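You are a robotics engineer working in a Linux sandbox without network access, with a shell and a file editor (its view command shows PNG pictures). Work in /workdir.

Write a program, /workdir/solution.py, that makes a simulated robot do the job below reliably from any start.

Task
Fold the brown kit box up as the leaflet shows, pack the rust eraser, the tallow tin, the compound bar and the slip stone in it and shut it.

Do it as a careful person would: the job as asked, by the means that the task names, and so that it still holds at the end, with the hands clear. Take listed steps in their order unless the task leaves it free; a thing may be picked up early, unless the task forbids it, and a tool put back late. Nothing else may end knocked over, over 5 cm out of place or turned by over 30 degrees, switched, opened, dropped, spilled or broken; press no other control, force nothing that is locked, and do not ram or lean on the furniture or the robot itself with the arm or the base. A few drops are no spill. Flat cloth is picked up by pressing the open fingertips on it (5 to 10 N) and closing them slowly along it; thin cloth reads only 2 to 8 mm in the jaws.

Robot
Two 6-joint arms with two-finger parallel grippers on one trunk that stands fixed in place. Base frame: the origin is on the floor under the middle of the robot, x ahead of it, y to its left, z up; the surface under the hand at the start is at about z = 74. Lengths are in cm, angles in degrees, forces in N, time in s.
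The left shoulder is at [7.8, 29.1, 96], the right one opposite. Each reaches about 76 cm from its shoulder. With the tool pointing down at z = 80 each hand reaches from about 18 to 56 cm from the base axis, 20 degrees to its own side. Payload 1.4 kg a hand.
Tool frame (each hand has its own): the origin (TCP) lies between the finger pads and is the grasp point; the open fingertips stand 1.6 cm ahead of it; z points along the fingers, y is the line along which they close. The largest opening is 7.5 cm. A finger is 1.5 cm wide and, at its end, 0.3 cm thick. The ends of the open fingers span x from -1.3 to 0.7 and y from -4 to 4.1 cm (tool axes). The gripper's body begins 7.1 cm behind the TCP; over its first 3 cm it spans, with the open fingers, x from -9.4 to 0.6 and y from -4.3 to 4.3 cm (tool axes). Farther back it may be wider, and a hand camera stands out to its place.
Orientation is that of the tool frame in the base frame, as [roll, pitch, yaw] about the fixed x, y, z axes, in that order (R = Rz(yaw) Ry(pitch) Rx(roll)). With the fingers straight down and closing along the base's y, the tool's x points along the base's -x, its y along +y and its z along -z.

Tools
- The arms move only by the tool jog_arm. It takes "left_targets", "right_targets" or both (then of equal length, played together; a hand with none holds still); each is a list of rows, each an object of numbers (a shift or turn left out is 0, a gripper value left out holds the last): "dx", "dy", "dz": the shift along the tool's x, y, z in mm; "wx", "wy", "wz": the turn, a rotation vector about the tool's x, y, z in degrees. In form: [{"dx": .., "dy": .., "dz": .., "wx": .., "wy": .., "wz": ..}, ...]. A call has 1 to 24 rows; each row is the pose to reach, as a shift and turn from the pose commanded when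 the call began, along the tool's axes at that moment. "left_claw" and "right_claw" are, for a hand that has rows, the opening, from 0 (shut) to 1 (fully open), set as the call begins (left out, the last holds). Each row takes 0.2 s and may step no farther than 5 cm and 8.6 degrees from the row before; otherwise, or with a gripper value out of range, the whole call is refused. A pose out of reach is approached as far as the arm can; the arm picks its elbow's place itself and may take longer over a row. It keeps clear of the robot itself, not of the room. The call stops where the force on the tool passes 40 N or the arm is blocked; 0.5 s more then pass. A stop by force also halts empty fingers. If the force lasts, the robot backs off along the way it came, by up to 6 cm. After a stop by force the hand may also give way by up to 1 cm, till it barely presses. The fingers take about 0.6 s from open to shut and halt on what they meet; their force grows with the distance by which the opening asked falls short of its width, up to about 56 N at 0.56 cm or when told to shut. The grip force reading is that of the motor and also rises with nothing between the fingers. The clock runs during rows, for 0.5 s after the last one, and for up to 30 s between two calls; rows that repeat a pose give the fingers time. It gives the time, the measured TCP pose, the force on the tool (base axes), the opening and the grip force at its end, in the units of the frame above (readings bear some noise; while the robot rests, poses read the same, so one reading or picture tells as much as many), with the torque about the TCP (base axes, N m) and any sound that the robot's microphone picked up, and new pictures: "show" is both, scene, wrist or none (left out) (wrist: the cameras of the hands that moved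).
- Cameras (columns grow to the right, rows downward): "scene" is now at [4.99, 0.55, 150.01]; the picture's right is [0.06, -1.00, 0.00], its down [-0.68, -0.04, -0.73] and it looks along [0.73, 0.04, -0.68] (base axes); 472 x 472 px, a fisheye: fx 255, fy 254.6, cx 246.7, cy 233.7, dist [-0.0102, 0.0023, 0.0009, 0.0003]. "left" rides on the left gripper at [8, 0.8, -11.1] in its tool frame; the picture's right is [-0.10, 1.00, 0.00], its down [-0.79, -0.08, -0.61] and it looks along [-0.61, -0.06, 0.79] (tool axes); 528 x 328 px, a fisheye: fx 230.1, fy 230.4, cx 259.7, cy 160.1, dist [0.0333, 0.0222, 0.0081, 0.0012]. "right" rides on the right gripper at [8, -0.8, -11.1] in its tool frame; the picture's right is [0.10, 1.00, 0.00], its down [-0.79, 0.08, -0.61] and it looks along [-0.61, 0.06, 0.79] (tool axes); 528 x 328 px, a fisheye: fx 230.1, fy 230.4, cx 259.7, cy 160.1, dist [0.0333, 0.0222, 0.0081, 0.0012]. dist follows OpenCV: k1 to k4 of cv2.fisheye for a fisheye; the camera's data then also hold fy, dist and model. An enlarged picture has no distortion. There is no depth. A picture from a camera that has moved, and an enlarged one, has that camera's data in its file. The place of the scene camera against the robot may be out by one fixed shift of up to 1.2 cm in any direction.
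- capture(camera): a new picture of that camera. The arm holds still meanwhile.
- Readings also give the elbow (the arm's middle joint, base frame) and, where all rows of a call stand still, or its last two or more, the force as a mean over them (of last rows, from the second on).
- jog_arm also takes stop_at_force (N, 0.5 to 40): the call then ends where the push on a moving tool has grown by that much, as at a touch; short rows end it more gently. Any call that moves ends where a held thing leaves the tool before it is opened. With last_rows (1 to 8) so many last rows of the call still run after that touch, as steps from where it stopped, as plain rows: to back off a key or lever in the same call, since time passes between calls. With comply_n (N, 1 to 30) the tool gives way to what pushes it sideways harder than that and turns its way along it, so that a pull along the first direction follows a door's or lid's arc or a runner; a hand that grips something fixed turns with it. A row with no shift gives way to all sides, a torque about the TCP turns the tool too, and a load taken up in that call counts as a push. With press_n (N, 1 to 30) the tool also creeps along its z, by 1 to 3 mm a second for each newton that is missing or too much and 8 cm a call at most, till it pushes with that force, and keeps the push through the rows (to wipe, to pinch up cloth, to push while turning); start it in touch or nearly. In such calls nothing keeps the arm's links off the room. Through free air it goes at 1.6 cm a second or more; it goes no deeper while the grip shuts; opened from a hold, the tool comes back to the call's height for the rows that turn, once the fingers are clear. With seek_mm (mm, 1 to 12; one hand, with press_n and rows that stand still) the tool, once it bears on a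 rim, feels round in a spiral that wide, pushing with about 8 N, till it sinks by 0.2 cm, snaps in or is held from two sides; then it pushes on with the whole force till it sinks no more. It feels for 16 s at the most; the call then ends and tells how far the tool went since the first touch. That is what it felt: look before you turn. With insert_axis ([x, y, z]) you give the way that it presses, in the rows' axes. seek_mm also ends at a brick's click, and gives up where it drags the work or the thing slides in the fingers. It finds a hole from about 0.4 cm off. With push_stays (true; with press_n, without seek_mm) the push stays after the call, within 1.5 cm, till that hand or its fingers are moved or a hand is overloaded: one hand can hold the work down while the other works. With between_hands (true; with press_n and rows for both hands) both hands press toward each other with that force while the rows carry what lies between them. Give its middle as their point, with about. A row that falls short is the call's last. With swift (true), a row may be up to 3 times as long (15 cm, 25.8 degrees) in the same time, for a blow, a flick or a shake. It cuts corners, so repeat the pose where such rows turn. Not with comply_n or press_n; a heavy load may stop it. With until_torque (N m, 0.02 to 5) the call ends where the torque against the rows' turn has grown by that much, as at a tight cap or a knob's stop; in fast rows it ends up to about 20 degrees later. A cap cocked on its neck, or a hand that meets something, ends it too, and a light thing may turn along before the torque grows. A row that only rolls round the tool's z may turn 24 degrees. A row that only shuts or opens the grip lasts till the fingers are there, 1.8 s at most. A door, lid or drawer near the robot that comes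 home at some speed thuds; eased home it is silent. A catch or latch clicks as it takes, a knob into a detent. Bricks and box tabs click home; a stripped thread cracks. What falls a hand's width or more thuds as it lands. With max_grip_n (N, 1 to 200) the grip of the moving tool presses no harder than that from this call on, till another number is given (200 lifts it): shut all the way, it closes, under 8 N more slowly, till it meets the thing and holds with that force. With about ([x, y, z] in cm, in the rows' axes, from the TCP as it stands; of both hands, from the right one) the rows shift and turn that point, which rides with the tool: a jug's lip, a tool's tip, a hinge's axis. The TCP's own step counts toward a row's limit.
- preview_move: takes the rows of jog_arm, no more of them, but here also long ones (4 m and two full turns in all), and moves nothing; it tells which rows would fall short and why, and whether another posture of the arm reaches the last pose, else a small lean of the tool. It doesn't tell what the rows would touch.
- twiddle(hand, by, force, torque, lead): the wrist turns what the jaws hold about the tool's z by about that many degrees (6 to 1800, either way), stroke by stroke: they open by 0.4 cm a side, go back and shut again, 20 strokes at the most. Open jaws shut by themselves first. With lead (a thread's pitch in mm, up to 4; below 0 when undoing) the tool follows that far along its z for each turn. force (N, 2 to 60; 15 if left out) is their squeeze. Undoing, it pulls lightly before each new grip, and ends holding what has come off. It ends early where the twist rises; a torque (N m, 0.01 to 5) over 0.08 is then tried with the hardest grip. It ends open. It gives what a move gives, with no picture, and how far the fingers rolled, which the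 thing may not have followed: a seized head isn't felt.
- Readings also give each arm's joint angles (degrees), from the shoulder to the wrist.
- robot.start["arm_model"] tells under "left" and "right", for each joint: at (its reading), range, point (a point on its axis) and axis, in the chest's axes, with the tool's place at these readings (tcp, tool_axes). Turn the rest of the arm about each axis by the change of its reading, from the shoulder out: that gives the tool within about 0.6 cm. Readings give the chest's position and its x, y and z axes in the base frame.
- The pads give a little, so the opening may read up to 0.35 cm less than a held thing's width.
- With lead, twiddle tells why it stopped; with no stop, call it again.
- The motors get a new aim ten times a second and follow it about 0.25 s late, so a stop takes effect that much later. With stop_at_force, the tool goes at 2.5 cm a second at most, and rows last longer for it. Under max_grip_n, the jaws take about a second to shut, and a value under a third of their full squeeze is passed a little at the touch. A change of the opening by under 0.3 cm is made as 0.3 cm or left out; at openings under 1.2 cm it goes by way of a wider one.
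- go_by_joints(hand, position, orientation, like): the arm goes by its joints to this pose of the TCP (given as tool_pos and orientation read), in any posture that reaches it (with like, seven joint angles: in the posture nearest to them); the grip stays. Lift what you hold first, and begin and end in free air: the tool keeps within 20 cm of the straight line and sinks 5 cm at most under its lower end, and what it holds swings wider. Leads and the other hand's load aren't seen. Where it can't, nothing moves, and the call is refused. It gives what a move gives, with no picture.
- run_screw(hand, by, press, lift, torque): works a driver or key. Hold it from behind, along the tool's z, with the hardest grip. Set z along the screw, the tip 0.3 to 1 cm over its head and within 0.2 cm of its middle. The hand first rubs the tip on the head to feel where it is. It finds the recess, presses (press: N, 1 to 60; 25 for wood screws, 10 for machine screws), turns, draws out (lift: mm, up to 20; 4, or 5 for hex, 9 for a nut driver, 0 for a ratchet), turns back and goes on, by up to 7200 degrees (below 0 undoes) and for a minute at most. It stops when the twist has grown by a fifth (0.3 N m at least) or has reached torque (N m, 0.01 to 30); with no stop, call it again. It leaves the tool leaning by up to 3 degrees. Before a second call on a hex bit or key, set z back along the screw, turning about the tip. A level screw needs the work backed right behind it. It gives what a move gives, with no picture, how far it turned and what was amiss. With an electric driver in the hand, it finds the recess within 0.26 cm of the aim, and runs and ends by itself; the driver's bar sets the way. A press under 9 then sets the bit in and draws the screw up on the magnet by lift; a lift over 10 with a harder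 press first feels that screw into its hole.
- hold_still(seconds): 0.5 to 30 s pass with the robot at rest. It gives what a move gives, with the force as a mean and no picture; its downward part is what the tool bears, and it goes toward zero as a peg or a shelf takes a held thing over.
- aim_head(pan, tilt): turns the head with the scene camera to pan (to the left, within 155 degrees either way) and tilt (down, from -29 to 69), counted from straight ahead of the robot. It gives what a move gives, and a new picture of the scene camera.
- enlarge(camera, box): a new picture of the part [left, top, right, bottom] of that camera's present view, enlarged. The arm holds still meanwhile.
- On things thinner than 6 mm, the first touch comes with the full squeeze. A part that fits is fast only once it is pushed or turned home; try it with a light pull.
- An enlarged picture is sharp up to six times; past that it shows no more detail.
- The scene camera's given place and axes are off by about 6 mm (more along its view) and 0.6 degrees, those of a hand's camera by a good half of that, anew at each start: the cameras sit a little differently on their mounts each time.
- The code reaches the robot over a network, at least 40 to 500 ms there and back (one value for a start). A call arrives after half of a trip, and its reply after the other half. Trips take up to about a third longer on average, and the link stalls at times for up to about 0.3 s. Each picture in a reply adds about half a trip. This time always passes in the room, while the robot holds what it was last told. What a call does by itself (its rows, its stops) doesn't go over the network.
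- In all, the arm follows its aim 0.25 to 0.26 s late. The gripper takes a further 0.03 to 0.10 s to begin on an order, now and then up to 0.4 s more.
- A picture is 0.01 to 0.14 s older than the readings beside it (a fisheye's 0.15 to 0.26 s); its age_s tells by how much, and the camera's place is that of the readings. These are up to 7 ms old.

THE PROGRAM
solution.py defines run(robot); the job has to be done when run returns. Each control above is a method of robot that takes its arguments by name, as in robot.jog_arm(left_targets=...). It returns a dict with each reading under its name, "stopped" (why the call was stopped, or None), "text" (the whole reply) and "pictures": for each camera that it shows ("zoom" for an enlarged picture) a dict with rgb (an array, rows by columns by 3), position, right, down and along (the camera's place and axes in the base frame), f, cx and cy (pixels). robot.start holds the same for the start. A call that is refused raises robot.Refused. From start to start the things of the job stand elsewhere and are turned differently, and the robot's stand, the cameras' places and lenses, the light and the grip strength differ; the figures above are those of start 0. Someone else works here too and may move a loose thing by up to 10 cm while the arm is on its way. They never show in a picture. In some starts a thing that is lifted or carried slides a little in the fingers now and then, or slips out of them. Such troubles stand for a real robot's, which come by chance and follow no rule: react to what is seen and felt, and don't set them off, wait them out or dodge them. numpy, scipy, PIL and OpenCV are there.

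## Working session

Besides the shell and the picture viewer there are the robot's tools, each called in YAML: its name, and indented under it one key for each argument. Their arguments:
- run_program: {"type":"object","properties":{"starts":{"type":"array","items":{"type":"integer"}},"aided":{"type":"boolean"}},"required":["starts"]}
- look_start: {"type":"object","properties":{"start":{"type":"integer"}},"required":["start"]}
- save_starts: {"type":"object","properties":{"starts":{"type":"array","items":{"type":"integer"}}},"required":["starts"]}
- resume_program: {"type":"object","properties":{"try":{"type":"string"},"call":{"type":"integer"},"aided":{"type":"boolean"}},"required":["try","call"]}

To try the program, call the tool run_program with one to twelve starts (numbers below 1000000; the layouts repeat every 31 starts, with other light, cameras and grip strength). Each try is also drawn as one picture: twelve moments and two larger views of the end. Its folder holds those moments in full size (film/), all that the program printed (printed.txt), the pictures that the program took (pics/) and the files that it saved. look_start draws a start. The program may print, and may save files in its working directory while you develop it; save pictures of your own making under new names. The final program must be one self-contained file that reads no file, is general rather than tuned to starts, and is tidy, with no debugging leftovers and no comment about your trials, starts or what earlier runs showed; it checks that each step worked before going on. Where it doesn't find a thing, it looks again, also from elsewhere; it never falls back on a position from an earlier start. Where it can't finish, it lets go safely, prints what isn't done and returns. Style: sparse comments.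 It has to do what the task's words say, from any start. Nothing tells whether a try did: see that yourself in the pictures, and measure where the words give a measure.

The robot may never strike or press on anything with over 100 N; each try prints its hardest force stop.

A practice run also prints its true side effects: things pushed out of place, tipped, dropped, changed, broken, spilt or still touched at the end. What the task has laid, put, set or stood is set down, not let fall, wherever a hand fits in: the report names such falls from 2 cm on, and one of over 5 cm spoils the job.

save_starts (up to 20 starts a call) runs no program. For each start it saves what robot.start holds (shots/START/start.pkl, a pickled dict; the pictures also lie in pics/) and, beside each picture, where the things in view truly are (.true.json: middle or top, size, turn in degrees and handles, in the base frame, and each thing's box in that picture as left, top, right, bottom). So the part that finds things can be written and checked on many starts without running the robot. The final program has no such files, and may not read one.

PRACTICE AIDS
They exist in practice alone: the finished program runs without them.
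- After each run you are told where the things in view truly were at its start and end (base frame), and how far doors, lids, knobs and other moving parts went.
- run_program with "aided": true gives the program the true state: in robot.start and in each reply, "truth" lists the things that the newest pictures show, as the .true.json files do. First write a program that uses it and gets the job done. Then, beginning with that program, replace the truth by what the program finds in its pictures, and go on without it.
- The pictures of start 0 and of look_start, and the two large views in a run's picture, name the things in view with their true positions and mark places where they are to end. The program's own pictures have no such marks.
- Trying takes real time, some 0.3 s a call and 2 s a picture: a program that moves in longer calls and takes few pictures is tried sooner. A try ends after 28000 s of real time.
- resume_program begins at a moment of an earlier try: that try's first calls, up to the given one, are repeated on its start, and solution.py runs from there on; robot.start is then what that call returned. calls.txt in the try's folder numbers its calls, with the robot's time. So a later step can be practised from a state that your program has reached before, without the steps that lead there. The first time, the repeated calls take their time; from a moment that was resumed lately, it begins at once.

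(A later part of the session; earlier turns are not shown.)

run_program:
  starts: [5,23,20,7]
  aided: true

```text
start 5: the program ran to its end; ended at 160 s after 77 calls; force stops 0; side effects: none; picture: runs/048_start5/film.png
truly, at the start (base frame, cm): brown kit box middle [52.1, 3.3, 74.1], turned 23.0 degrees; rust eraser middle [73.7, 44.6, 75.0], turned 52.0 degrees; brown kit box inside top [52.0, 3.5, 74.3], turned 23.0 degrees; tallow tin middle [54.4, -45.9, 75.0], turned 108.0 degrees; compound bar middle [44.1, 33.0, 75.3], turned 144.0 degrees; slip stone middle [68.3, -43.2, 74.9], turned 129.0 degrees; brown kit box left lid wing middle [32.8, 19.8, 74.1], turned to 0.0 degrees (shut 90.0, open 0.0); brown kit box left back ear middle [36.3, 8.8, 74.1], turned to 0.0 degrees (shut 90.0, open 0.0); brown kit box lid middle [43.3, 23.9, 74.1], turned to -0.0 degrees (shut 90.0, open 0.0); brown kit box back wall middle [47.6, 13.9, 74.1], turned to 0.0 degrees (shut 90.0, open 0.0); brown kit box left side middle [40.7, -1.5, 74.1], turned to 0.0 degrees (shut 90.0, open 0.0); brown kit box lid flap middle [39.2, 33.5, 74.1], turned to 0.0 degrees (shut 90.0, open 0.0); brown kit box right lid wing middle [53.6, 28.7, 74.1], turned to 0.0 degrees (shut 90.0, open 0.0); brown kit box right back ear middle [59.1, 18.6, 74.1], turned to 0.0 degrees (shut 90.0, open 0.0); brown kit box left front ear middle [45.1, -11.9, 74.1], turned to 0.0 degrees (shut 90.0, open 0.0); brown kit box right side middle [63.5, 8.2, 74.1], turned to -0.0 degrees (shut 90.0, open 0.0)
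truly, at the end (base frame, cm): brown kit box middle [40.8, -6.9, 74.2], turned 0.0 degrees; rust eraser middle [52.4, 43.4, 75.0], turned 15.0 degrees; brown kit box inside top [40.8, -6.7, 74.3], turned 0.0 degrees; tallow tin middle [54.4, -45.9, 75.0], turned 108.0 degrees; compound bar middle [41.9, 46.9, 75.0], turned -153.0 degrees; slip stone middle [50.1, -36.1, 74.9], turned 172.0 degrees; brown kit box lid flap middle [40.6, 25.9, 74.2], turned to 0.3 degrees (shut 90.0, open 0.0)
truly, parts that move: brown kit box left lid wing turns from 90 (shut) to 0 (open) degrees: 0 at the start, 0 to 0 on the way, -0 at the end; brown kit box left back ear turns from 90 (shut) to 0 (open) degrees: 0 at the start, 0 to 0 on the way, 0 at the end; brown kit box lid turns from 90 (shut) to 0 (open) degrees: -0 at the start, -0 to -0 on the way, 0 at the end; brown kit box back wall turns from 90 (shut) to 0 (open) degrees: 0 at the start, 0 to 0 on the way, -0 at the end; brown kit box left side turns from 90 (shut) to 0 (open) degrees: 0 at the start, 0 to 0.1 on the way, 0.1 at the end; brown kit box lid flap turns from 90 (shut) to 0 (open) degrees: 0 at the start, 0 to 0.3 on the way, 0.3 at the end; brown kit box right lid wing turns from 90 (shut) to 0 (open) degrees: 0 at the start, 0 to 0.2 on the way, 0.2 at the end; brown kit box right back ear turns from 90 (shut) to 0 (open) degrees: 0 at the start, 0 to 0 on the way, 0 at the end

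start 23: the program ran to its end; ended at 132 s after 55 calls; force stops 0; side effects: none; picture: runs/048_start23/film.png
truly, at the start (base frame, cm): brown kit box middle [31.2, 0.9, 74.1], turned 0.0 degrees; rust eraser middle [47.7, 39.1, 75.0], turned 89.0 degrees; brown kit box inside top [31.2, 1.1, 74.3], turned 0.0 degrees; tallow tin middle [30.3, -30.5, 75.0], turned 103.0 degrees; compound bar middle [40.0, 46.4, 75.0], turned -150.0 degrees; slip stone middle [49.5, -24.9, 74.9], turned 87.0 degrees; brown kit box front wall middle [31.1, -10.5, 74.1], turned to -0.0 degrees (shut 90.0, open 0.0); brown kit box wall top middle [31.1, -13.6, 74.1], turned to -0.0 degrees (shut 90.0, open 0.0); brown kit box lid middle [31.3, 23.2, 74.1], turned to 0.0 degrees (shut 90.0, open 0.0); brown kit box inner wall middle [31.0, -16.7, 74.1], turned to -0.0 degrees (shut 90.0, open 0.0); brown kit box back wall middle [31.3, 12.3, 74.1], turned to -0.0 degrees (shut 90.0, open 0.0); brown kit box right lid wing middle [42.7, 23.5, 74.1], turned to 0.0 degrees (shut 90.0, open 0.0); brown kit box right front ear middle [43.5, -10.4, 74.1], turned to -0.0 degrees (shut 90.0, open 0.0); brown kit box lid flap middle [31.4, 33.7, 74.1], turned to 0.0 degrees (shut 90.0, open 0.0); brown kit box left front ear middle [18.7, -10.3, 74.1], turned to -0.0 degrees (shut 90.0, open 0.0); brown kit box left lid wing middle [20.0, 23.7, 74.1], turned to 0.0 degrees (shut 90.0, open 0.0)
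truly, at the end (base frame, cm): brown kit box middle [34.5, -5.7, 74.2], turned 0.0 degrees; rust eraser middle [47.7, 39.1, 75.0], turned 89.0 degrees; brown kit box inside top [34.5, -5.6, 74.3], turned 0.0 degrees; tallow tin middle [35.1, -35.2, 75.0], turned 93.0 degrees; compound bar middle [40.0, 46.4, 75.0], turned -150.0 degrees; slip stone middle [53.1, -32.3, 74.9], turned -2.0 degrees; post cap middle [26.5, 75.0, 74.8], turned -90.0 degrees; post cap middle [31.7, 75.0, 74.8], turned -90.0 degrees; post cap middle [36.9, 75.0, 74.8], turned -90.0 degrees; brown kit box lid flap middle [34.6, 27.0, 74.2], turned to 0.0 degrees (shut 90.0, open 0.0); brown kit box inner wall middle [34.5, -23.3, 74.2], turned to 0.0 degrees (shut 90.0, open 0.0); post cap middle [42.1, 75.0, 74.8], turned -90.0 degrees; brown kit box left front ear middle [22.1, -17.0, 74.2], turned to 0.0 degrees (shut 90.0, open 0.0); walnut rail middle [25.0, 87.0, 74.6], turned -90.0 degrees; brown kit box left lid wing middle [23.2, 17.0, 74.2], turned to 0.2 degrees (shut 90.0, open 0.0)
truly, parts that move: brown kit box front wall turns from 90 (shut) to 0 (open) degrees: -0 at the start, -0 to -0 on the way, -0 at the end; brown kit box wall top turns from 90 (shut) to 0 (open) degrees: -0 at the start, -0 to 0.3 on the way, 0.3 at the end; brown kit box lid turns from 90 (shut) to 0 (open) degrees: 0 at the start, 0 to 0 on the way, 0 at the end; brown kit box inner wall turns from 90 (shut) to 0 (open) degrees: -0 at the start, -0 to -0 on the way, 0 at the end; brown kit box back wall turns from 90 (shut) to 0 (open) degrees: -0 at the start, -0 to -0 on the way, -0 at the end; brown kit box right lid wing turns from 90 (shut) to 0 (open) degrees: 0 at the start, 0 to 0.2 on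 the way, 0.2 at the end; brown kit box right front ear turns from 90 (shut) to 0 (open) degrees: -0 at the start, -0 to 0.1 on the way, 0.1 at the end; brown kit box lid flap turns from 90 (shut) to 0 (open) degrees: 0 at the start, 0 to 0 on the way, 0 at the end

start 20: the program crashed; ended at 7 s after 6 calls; force stops 0; side effects: none; picture: runs/048_start20/film.png
truly, at the start (base frame, cm): brown kit box middle [44.7, -13.9, 74.2], turned -157.0 degrees; rust eraser middle [31.1, 32.8, 75.0], turned -101.0 degrees; brown kit box inside top [44.8, -14.0, 74.3], turned -157.0 degrees; tallow tin middle [30.4, -51.0, 75.0], turned 41.0 degrees; compound bar middle [49.1, 29.2, 75.0], turned -21.0 degrees; slip stone middle [28.7, -32.1, 74.9], turned 17.0 degrees; brown kit box right back ear middle [37.8, -29.2, 74.2], turned to -0.0 degrees (shut 90.0, open 0.0); brown kit box inner wall middle [37.7, 2.2, 74.2], turned to 0.0 degrees (shut 90.0, open 0.0); brown kit box wall top middle [38.9, -0.6, 74.2], turned to -0.0 degrees (shut 90.0, open 0.0); brown kit box right side middle [33.3, -18.8, 74.2], turned to -0.0 degrees (shut 90.0, open 0.0); brown kit box right lid wing middle [43.3, -39.2, 74.2], turned to -0.0 degrees (shut 90.0, open 0.0); brown kit box back wall middle [49.3, -24.4, 74.2], turned to -0.1 degrees (shut 90.0, open 0.0); brown kit box front wall middle [40.2, -3.4, 74.2], turned to 0.0 degrees (shut 90.0, open 0.0); brown kit box right front ear middle [28.9, -8.5, 74.2], turned to 0.0 degrees (shut 90.0, open 0.0); brown kit box lid middle [53.6, -34.4, 74.2], turned to 0.1 degrees (shut 90.0, open 0.0); brown kit box left front ear middle [51.6, 1.4, 74.2], turned to 0.0 degrees (shut 90.0, open 0.0)
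truly, at the end (base frame, cm): brown kit box middle [44.7, -13.9, 74.2], turned -157.0 degrees; rust eraser middle [31.1, 32.8, 75.0], turned -101.0 degrees; brown kit box inside top [44.8, -14.0, 74.3], turned -157.0 degrees; tallow tin middle [30.4, -51.0, 75.0], turned 41.0 degrees; compound bar middle [49.1, 29.2, 75.0], turned -21.0 degrees; slip stone middle [28.7, -32.1, 74.9], turned 17.0 degrees; post cap middle [31.5, 60.0, 74.8], turned -90.0 degrees; post cap middle [36.7, 60.0, 74.8], turned -90.0 degrees; walnut rail middle [30.0, 72.0, 74.6], turned -90.0 degrees; walnut rail middle [34.7, 72.0, 74.6], turned -90.0 degrees; post cap middle [41.9, 60.0, 74.8], turned -90.0 degrees; boxwood rail middle [39.4, 72.0, 74.6], turned -90.0 degrees; brown kit box right lid wing middle [43.3, -39.2, 74.2], turned to -0.0 degrees (shut 90.0, open 0.0); post cap middle [47.1, 60.0, 74.8], turned -90.0 degrees; brown kit box right back ear middle [37.8, -29.2, 74.2], turned to -0.0 degrees (shut 90.0, open 0.0); boxwood rail middle [44.1, 72.0, 74.6], turned -90.0 degrees
truly, parts that move: brown kit box right back ear turns from 90 (shut) to 0 (open) degrees: -0 at the start, -0 to -0 on the way, -0 at the end; brown kit box inner wall turns from 90 (shut) to 0 (open) degrees: 0 at the start, 0 to 0 on the way, 0 at the end; brown kit box wall top turns from 90 (shut) to 0 (open) degrees: -0 at the start, -0 to -0 on the way, -0 at the end; brown kit box right side turns from 90 (shut) to 0 (open) degrees: -0 at the start, -0 to -0 on the way, -0 at the end; brown kit box right lid wing turns from 90 (shut) to 0 (open) degrees: -0 at the start, -0 to -0 on the way, -0 at the end; brown kit box back wall turns from 90 (shut) to 0 (open) degrees: -0.1 at the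 start, -0.1 to -0.1 on the way, -0.1 at the end; brown kit box front wall turns from 90 (shut) to 0 (open) degrees: 0 at the start, 0 to 0 on the way, 0 at the end; brown kit box right front ear turns from 90 (shut) to 0 (open) degrees: 0 at the start, 0 to 0 on the way, 0 at the end
Traceback (most recent call last):
  File "solution.py", line 911, in run
    b=Dev(robot); b.prepare(); b.mark('ready'); b.overview()
                  ~~~~~~~~~^^
  File "solution.py", line 840, in prepare
    self.find_things(self.things)
    ~~~~~~~~~~~~~~~~^^^^^^^^^^^^^
  File "solution.py", line 701, in find_things
    raise Failed('the %s is not found' % things[0].name)
<run_path>.Failed: the compound bar is not found

start 7: the program ran to its end; ended at 112 s after 55 calls; force stops 0; side effects: none; picture: runs/048_start7/film.png
truly, at the start (base frame, cm): brown kit box middle [49.0, 9.5, 74.1], turned -11.0 degrees; rust eraser middle [51.5, 43.6, 75.3], turned -150.0 degrees; brown kit box inside top [49.0, 9.6, 74.3], turned -11.0 degrees; tallow tin middle [45.0, -21.5, 75.0], turned 175.0 degrees; compound bar middle [38.2, 50.7, 75.0], turned 119.0 degrees; slip stone middle [52.5, -36.4, 74.9], turned -92.0 degrees; brown kit box left back ear middle [39.1, 23.0, 74.1], turned to 0.0 degrees (shut 90.0, open 0.0); brown kit box left side middle [36.8, 11.9, 74.1], turned to 0.0 degrees (shut 90.0, open 0.0); brown kit box left front ear middle [34.6, 0.9, 74.1], turned to 0.0 degrees (shut 90.0, open 0.0); brown kit box left lid wing middle [42.4, 34.0, 74.2], turned to 0.0 degrees (shut 90.0, open 0.0); brown kit box back wall middle [51.3, 20.7, 74.1], turned to -0.0 degrees (shut 90.0, open 0.0); brown kit box inner wall middle [45.5, -7.7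, 74.1], turned to 0.0 degrees (shut 90.0, open 0.0); brown kit box wall top middle [46.1, -4.8, 74.1], turned to 0.0 degrees (shut 90.0, open 0.0); brown kit box front wall middle [46.7, -1.7, 74.1], turned to -0.0 degrees (shut 90.0, open 0.0); brown kit box lid middle [53.4, 31.4, 74.1], turned to 0.0 degrees (shut 90.0, open 0.0); brown kit box right back ear middle [63.4, 18.0, 74.1], turned to 0.0 degrees (shut 90.0, open 0.0)
truly, at the end (base frame, cm): brown kit box middle [41.4, -4.9, 74.2], turned -1.0 degrees; rust eraser middle [32.2, 42.3, 75.0], turned -153.0 degrees; brown kit box inside top [41.4, -4.8, 74.3], turned -1.0 degrees; tallow tin middle [42.7, -34.8, 75.0], turned 155.0 degrees; compound bar middle [38.2, 50.7, 75.0], turned 119.0 degrees; slip stone middle [52.5, -36.4, 74.9], turned -92.0 degrees; post cap middle [36.5, 80.0, 74.8], turned -90.0 degrees
truly, parts that move: brown kit box left back ear turns from 90 (shut) to 0 (open) degrees: 0 at the start, 0 to 0.1 on the way, 0.1 at the end; brown kit box left side turns from 90 (shut) to 0 (open) degrees: 0 at the start, 0 to 0 on the way, 0 at the end; brown kit box left front ear turns from 90 (shut) to 0 (open) degrees: 0 at the start, 0 to 0 on the way, 0 at the end; brown kit box left lid wing turns from 90 (shut) to 0 (open) degrees: 0 at the start, 0 to 0.2 on the way, 0.2 at the end; brown kit box back wall turns from 90 (shut) to 0 (open) degrees: -0 at the start, -0 to -0 on the way, -0 at the end; brown kit box inner wall turns from 90 (shut) to 0 (open) degrees: 0 at the start, 0 to 0.2 on the way, 0.2 at the end; brown kit box wall top turns from 90 (shut) to 0 (open) degrees: 0 at the start, 0 to 0 on the way, 0 at the end; brown kit box front wall turns from 90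 (shut) to 0 (open) degrees: -0 at the start, -0.1 to -0 on the way, 0 at the end
```

```bash
cd /workdir; ls; ls src ex tools; wc -l src/*.py; cat tools/mk.py; cat ex/r1.py; cat tools/logs.sh
```

```text
ex
old
pics
runs
shots
solution.py
src
start0
tools
ex:
e1.py
e10.py
e11.py
e12.py
e13.py
e14.py
e15.py
e16.py
e17.py
e18.py
e19.py
e2.py
e20.py
e21.py
e22.py
e3.py
e4.py
e5.py
e6.py
e7.py
e8.py
e9.py
lid.py
lid2.py
r1.py
st.py

src:
a_core.py
b_model.py
c_see.py
d_things.py
dev.py
e_hands.py
f_carry.py
g_fold.py

tools:
cam.py
clear.py
crop.py
dry.py
kin.py
lib.py
lib2.py
log.sh
logs.sh
mk.py
mk.sh
mont.py
off.py
ov.py
parts.py
sh.sh
tab.py
  220 src/a_core.py
  104 src/b_model.py
  166 src/c_see.py
   62 src/d_things.py
   60 src/dev.py
  137 src/e_hands.py
  145 src/f_carry.py
   15 src/g_fold.py
  909 total
#!/usr/bin/env python3
# mk.py files... [@run_start:mark]
import sys,glob,base64,zlib
src=''.join(open(f).read() for f in sorted(glob.glob('/workdir/src/[a-y]_*.py')))+open('/workdir/src/dev.py').read()
for a in sys.argv[1:]:
    if a[0]=='@':
        r,m=a[1:].split(':'); f=glob.glob('/workdir/runs/%s*/mark_%s_*.pkl'%(r,m))[0]
        src+='\nRES=%r\n'%base64.b64encode(zlib.compress(open(f,'rb').read())).decode(); print(f)
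    else: src+=open(a).read()
open('/workdir/solution.py','w').write(src)
def run(robot):
    b=Dev(robot); b.prepare(); b.mark('ready'); b.overview()
    print([(t.place[:2],b.truth[t.name]['centre'][:2]) for t in b.things])
#!/bin/bash
# logs of all starts of the last (or RUN) try
N=${RUN:-$(ls /workdir/runs | sort | tail -1 | cut -c1-3)}
for R in /workdir/runs/${N}_*; do echo "== $(basename $R)"; cat $R/log.txt | sed -E 's/ +/ /g; s/\[ /[/g; s/ \]/]/g; s/array//g; s/, approached as far as the arm can//; s/the arm can.t take that pose from this posture; //' | cut -c1-190 | sed -n "${1:-p}"; done
```

```bash
cd /workdir; cat src/a_core.py src/b_model.py
```

```text
import numpy as np
import cv2
from scipy.optimize import least_squares
from scipy.spatial.transform import Rotation as Rot

# Lengths are in cm, angles in degrees, forces in N. A pose is (place, axes).
TABLE = 74.0
UP = np.array([0., 0., 1.])
NONE = np.zeros(3)
TIP = np.array([-0.25, 0., 1.6])            # middle of the fingertips, tool frame
JAW = 7.5
JOINTS = [0, 1, 3, 4, 5, 6]                 # the third joint is fixed
STIFFNESS = np.radians([8000, 8000, 8000, 1000, 1000, 1000])    # N cm per degree
FRICTION = np.array([45., 55., 80., 10., 10., 7.])              # N cm
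SPARE = 4                                   # kept from the joints' ends
GRIP = 35
MAX_LEAD = 9.3                              # farther ahead of the hand, a command counts as blocked


class Failed(Exception):
    pass


def vec(*a):
    return np.array(a, float)


def norm(v):
    return np.linalg.norm(v, axis=-1)


def unit(v):
    return np.asarray(v, float) / max(norm(v), 1e-9)


def sincos(angle):
    return np.sin(np.radians(angle)), np.cos(np.radians(angle))


def wrap(angle, period=360):
    return (angle + period / 2) % period - period / 2


def turn(axis, angle):
    x, y, z = unit(axis)
    k = np.array([[0, -z, y], [z, 0, -x], [-y, x, 0]])
    s, c = sincos(angle)
    return np.eye(3) + s * k + (1 - c) * k @ k


def spin(vector):
    return turn(vector, norm(vector))


def rotvec(R):
    return np.degrees(Rot.from_matrix(R).as_rotvec())


def frame(z, x):
    """Tool axes with the fingers along z and the camera toward x."""
    z = unit(z)
    x = unit(x - z * (z @ x))
    return np.c_[x, np.cross(z, x), z]


def compose(a, b):
    return a[0] + a[1] @ b[0], a[1] @ b[1]


def invert(a):
    return -a[1].T @ a[0], a[1].T


class Chain:
    """An arm's kinematics."""

    def __init__(self, at, limits, points, axes, home):
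        self.at, self.limits, self.points, self.axes, self.home = at, limits, points, axes, home

    def bent(self, error):
        """The same arm with offsets in its joints, and its foot shifted and turned."""
        R = spin(error[9:12])
        t = self.points[0] + error[6:9] - R @ self.points[0]
        return Chain(self.at - error[:6], self.limits, self.points @ R.T + t, self.axes @ R.T, compose((t, R), self.home))

    def fk(self, q):
        R, t, points, axes = np.eye(3), NONE, [], []
        for point, axis, angle in zip(self.points, self.axes, q - self.at):
            points.append(R @ point + t)
            axes.append(R @ unit(axis))
            Q = turn(axes[-1], angle)
            R, t = Q @ R, Q @ (t - points[-1]) + points[-1]
        return R @ self.home[0] + t, R @ self.home[1], np.array(points), np.array(axes)

    def ik(self, p, R, q, pt=NONE, spare=0):
        """Joints that bring pt to its place in the pose (p, R), and how many cm and degrees they fall short."""
        low, high = self.limits[:, 0] + spare, self.limits[:, 1] - spare
        for weight in (15, 2):
            for _ in range(40):
                c, Rc, points, axes = self.fk(q)
                tip = c + Rc @ pt
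                error = np.r_[p + R @ pt - tip, weight * np.radians(rotvec(R @ Rc.T))]
                J = np.vstack([np.cross(axes, tip - points).T, weight * axes.T])
                for _ in range(2):
                    step = np.degrees(np.linalg.solve(J.T @ J + 0.03 * weight * np.eye(6), J.T @ error))
                    J[:, (q <= low) & (step < 0) | (q >= high) & (step > 0)] = 0
                q = np.clip(q + step * min(1, 25 / max(np.abs(step).max(), 1e-9)), low, high)
                if np.abs(step).max() < 0.02:
                    break
            if norm(error) < 0.05:
                break
        return q, norm(error[:3]), np.degrees(norm(error[3:]) / weight)


class Arm:
    """One arm: as the motors read it (told), as it truly stands (true), and what it was last asked."""

    def __init__(self, name, model, chest):
        self.name, self.side = name, 1 if name == 'left' else -1
        home = np.array(model['tcp']) + chest, Rot.from_matrix(np.array(model['tool_axes']).T).as_matrix()
        at, limits, points, axes = (np.array(model[k], float)[JOINTS] for k in ('at', 'range', 'point', 'axis'))
        self.told = self.true = Chain(at, limits, points + chest, axes, home)
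        self.mount = NONE, np.eye(3)

    def read(self, reply):
        self.reading = (vec(*reply[self.name + '_tool_pos']),
                        Rot.from_euler('xyz', reply[self.name + '_orientation'], degrees=True).as_matrix())
        self.q = self.told.ik(*self.reading, np.array(reply[self.name + '_joint angles'])[JOINTS])[0]
        self.p, self.R = self.true.fk(self.q)[:2]
        self.width = reply[self.name + '_grip_width']

    def settle(self):
        self.command = self.reading
        self.aim = self.p, self.R, NONE

    def tip(self, pt=TIP):
        return self.p + self.R @ pt

    def loaded(self, p, R, force, pt, q):
        """The pose to command so that the soft joints rest at (p, R) while pt pushes with force."""
        q = self.true.ik(p, R, q, pt, SPARE)[0]
        p0, R0, points, axes = self.true.fk(q)
        give = np.cross(axes, p0 + R0 @ pt - points) @ force / STIFFNESS
        give *= min(1, MAX_LEAD / max(norm(self.true.fk(q + give)[0] - p0), 1e-9))
        return self.told.fk(np.clip(q + give, self.told.limits[:, 0] + 1, self.told.limits[:, 1] - 1))[:2], q

    def force(self, pt=TIP):
        """The push at pt, from how far the joints have given."""
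        give = self.told.ik(*self.command, self.q)[0] - self.q
        _, _, points, axes = self.true.fk(self.q)
        J = np.cross(axes, self.tip(pt) - points)
        return np.linalg.lstsq(J / FRICTION[:, None], give * STIFFNESS / FRICTION, rcond=None)[0]

    def path(self, ways, pt, step):
        """Rows through the ways (place of pt, axes, push), each as (command, aim)."""
        rows, q = [], self.q
        command, (p, R, force) = self.command, self.aim
        for way in ways:
            start, end, end_force = p + R @ pt, way[0], way[2] if len(way) > 2 else NONE
            swing = rotvec(R.T @ way[1])
            n = int(max(norm(end - start) / step, norm(swing) / 8, norm(end_force - force) / (2 * step))) + 1
            for t in np.arange(1, n + 1) / n:
                Rt = R @ spin(swing * t)
                aim = start + (end - start) * t - Rt @ pt, Rt, force + (end_force - force) * t
                pose, q = self.loaded(*aim, pt, q)
                shift, twist = pose[0] - command[0], rotvec(command[1].T @ pose[1])
                parts = int(max(norm(shift) / 4.9, norm(twist) / 8.4)) + 1
                rows += [((command[0] + shift * k, command[1] @ spin(twist * k)), aim)
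                         for k in np.arange(1, parts + 1) / parts]
                command = pose
            p, R, force = aim
        return rows


class Body:
    """The robot: both arms, moved along ways with a chosen push."""

    def __init__(self, robot):
        self.robot, self.reply, self.heard = robot, robot.start, ''
        self.arms = self.left, self.right = [
            Arm(name, self.reply['arm_model'][name], vec(*self.reply['chest position'])) for name in ('left', 'right')]
        for arm in self.arms:
            arm.read(self.reply)
            arm.settle()

    def call(self, name, **args):
        reply = getattr(self.robot, name)(**args)
        self.heard += str(reply.get('heard') or '')
        if 'left_tool_pos' in reply:
            self.reply = reply
            for arm in self.arms:
                arm.read(reply)
        return reply

    def move(self, ways, pt=TIP, step=2.5, claw=None, show=None, **options):
        """Plays {arm: ways} together; tells whether all of it was reached."""
        rows = {arm: arm.path(w, pt[arm] if isinstance(pt, dict) else pt, step) for arm, w in ways.items()}
        n = max(map(len, rows.values()))
        whole = True
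        for first in range(0, n, 24):
            args, last = dict(options), min(first + 24, n)
            if show and last == n:
                args['show'] = show
            for arm, path in rows.items():
                path += path[-1:] * (n - len(path))
                p0, R0 = arm.command
                steps = [np.r_[R0.T @ (p - p0) * 10, rotvec(R0.T @ R)].tolist() for (p, R), _ in path[first:last]]
                args[arm.name + '_targets'] = [dict(zip(('dx', 'dy', 'dz', 'wx', 'wy', 'wz'), s)) for s in steps]
                if claw is not None:
                    args[arm.name + '_claw'] = float(claw)
            reply = self.call('jog_arm', **args)
            for arm in self.arms:
                if reply['stopped'] or arm.name + ' hand out of reach' in reply['text']:
                    arm.settle()
                    whole = False
                elif arm in rows:
                    arm.command, arm.aim = rows[arm][last - 1]
            if not whole:
                break
        return whole


# The blank, laid flat: u runs across it, v from the front wall to the lid, from the middle of the base.
SIDE, END, WALL = 9.64, 8.66, 5.52          # the base's creases and the walls' height
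EAR, WING, LID, FLAP = 8.32, 9.19, 14.17, 30.46
CARD = 0.3


def strip(v0, v1, half0, half1=None):
    return [(-half0, v0), (half0, v0), (half1 or half0, v1), (-(half1 or half0), v1)]


def make_panels():
    """name: (parent, a point on its crease, the way out from the crease, outline)"""
    panels = {
        'base': (None, (0, 0), (0, 1), strip(-END, END, SIDE)),
        'front': ('base', (0, -END), (0, -1), strip(-END, -LID, 9.6)),
        'top': ('front', (0, -LID), (0, -1), strip(-LID, -14.84, 9.4)),
        'inner': ('top', (0, -14.84), (0, -1), strip(-14.84, -20.2, 9.2)),
        'back': ('base', (0, END), (0, 1), strip(END, LID, 9.6)),
        'lid': ('back', (0, LID), (0, 1), strip(LID, FLAP, WING)),
        'flap': ('lid', (0, FLAP), (0, 1), strip(FLAP, 35.05, 8.8, 7.6))}
    wing = [(WING, 14.7), (10.3, 15), (11.5, 16), (12.7, 17.5), (13.85, 19.8), (13.85, 27.7), (WING, 29.5)]
    ear = [(9.9, EAR), (15, EAR), (15, 12.1), (14.1, 14.15), (9.9, 14.15)]
    for s in (-1, 1):
        side = [(s * SIDE, -EAR), (s * 15.2, -EAR), (s * 15.2, EAR), (s * SIDE, EAR)]
        panels['side', s] = 'base', (s * SIDE, 0), (s, 0), side
        panels['wing', s] = 'lid', (s * WING, 0), (s, 0), [(s * u, v) for u, v in wing]
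        for e in (-1, 1):
            panels['ear', s, e] = ('side', s), (0, e * EAR), (0, e), [(s * u, e * v) for u, v in ear]
    return panels


PANELS = make_panels()


def make_edges():
    """Points along each panel's outline, and the outline's direction there."""
    edges = {}
    for name, (_, _, _, corners) in PANELS.items():
        corners = np.c_[corners, np.full(len(corners), CARD / 2)]
        points, ways = [], []
        for a, b in zip(corners, np.roll(corners, -1, 0)):
            n = int(norm(b - a) / 0.6) + 1
            points += [a + (b - a) * (i + 0.5) / n for i in range(n)]
            ways += [unit(b - a)] * n
        edges[name] = np.array(points), np.array(ways)
    return edges


EDGES = make_edges()


def outline(pose, angles):
    """Each panel's (edge points, their directions, normal) in the room, with the creases at these angles."""
    poses, edges = {None: pose}, {}
    for name, (parent, point, out, _) in PANELS.items():
        point, Q = vec(*point, CARD / 2), turn((out[1], -out[0], 0), angles.get(name, 0))
        t, R = poses[name] = compose(poses[parent], (point - Q @ point, Q))
        edges[name] = EDGES[name][0] @ R.T + t, EDGES[name][1] @ R.T, R[:, 2]
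    return edges


def lying(x, y, yaw, lid=1):
    """The pose of a box on the table, with its lid to the left (1) or to the right (-1)."""
    return vec(x, y, TABLE), turn(UP, yaw) * (1, lid, 1)


def heading(R):
    return np.degrees(np.arctan2(R[1, 0], R[0, 0]))


class Box:
    """Places, directions and tool axes in the box's frame; u points away from the robot."""

    def __init__(self, pose):
        self.pose = self.middle, self.R = pose
        self.yaw, self.lid = heading(self.R), 1 if np.linalg.det(self.R) > 0 else -1

    def __call__(self, u, v, z):
        return self.middle + self.R @ vec(u, v, z)

    def way(self, u, v, z):
        return self.R @ vec(u, v, z)

    def local(self, p):
        return (p - self.middle) @ self.R

    def lean(self, arm, side, out=0, yaw=0):
        """Jaws along u. The hand leans to its own side; out and yaw tilt and turn the fingers toward +u."""
        s = -arm.side * self.lid
        (ss, cs), (so, co), (sy, cy) = sincos(side), sincos(out), sincos(yaw)
        ahead, across = self.way(sy, s * cy, 0), self.way(cy, -s * sy, 0)
        return frame((ahead * ss - UP * cs) * co + across * so, -ahead * cs - UP * ss)

    def square(self, arm, side, out=0):
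        """Jaws along v, with the camera toward the robot."""
        (ss, cs), (so, co) = sincos(side), sincos(out)
        return frame(self.way(so, -arm.side * self.lid * ss * co, -cs * co), self.way(-1, 0, 0))


def finger(R, way):
    """The tip of the open finger that stands toward way."""
    return TIP + vec(0, JAW / 2 * np.sign(R[:, 1] @ way), 0)
```

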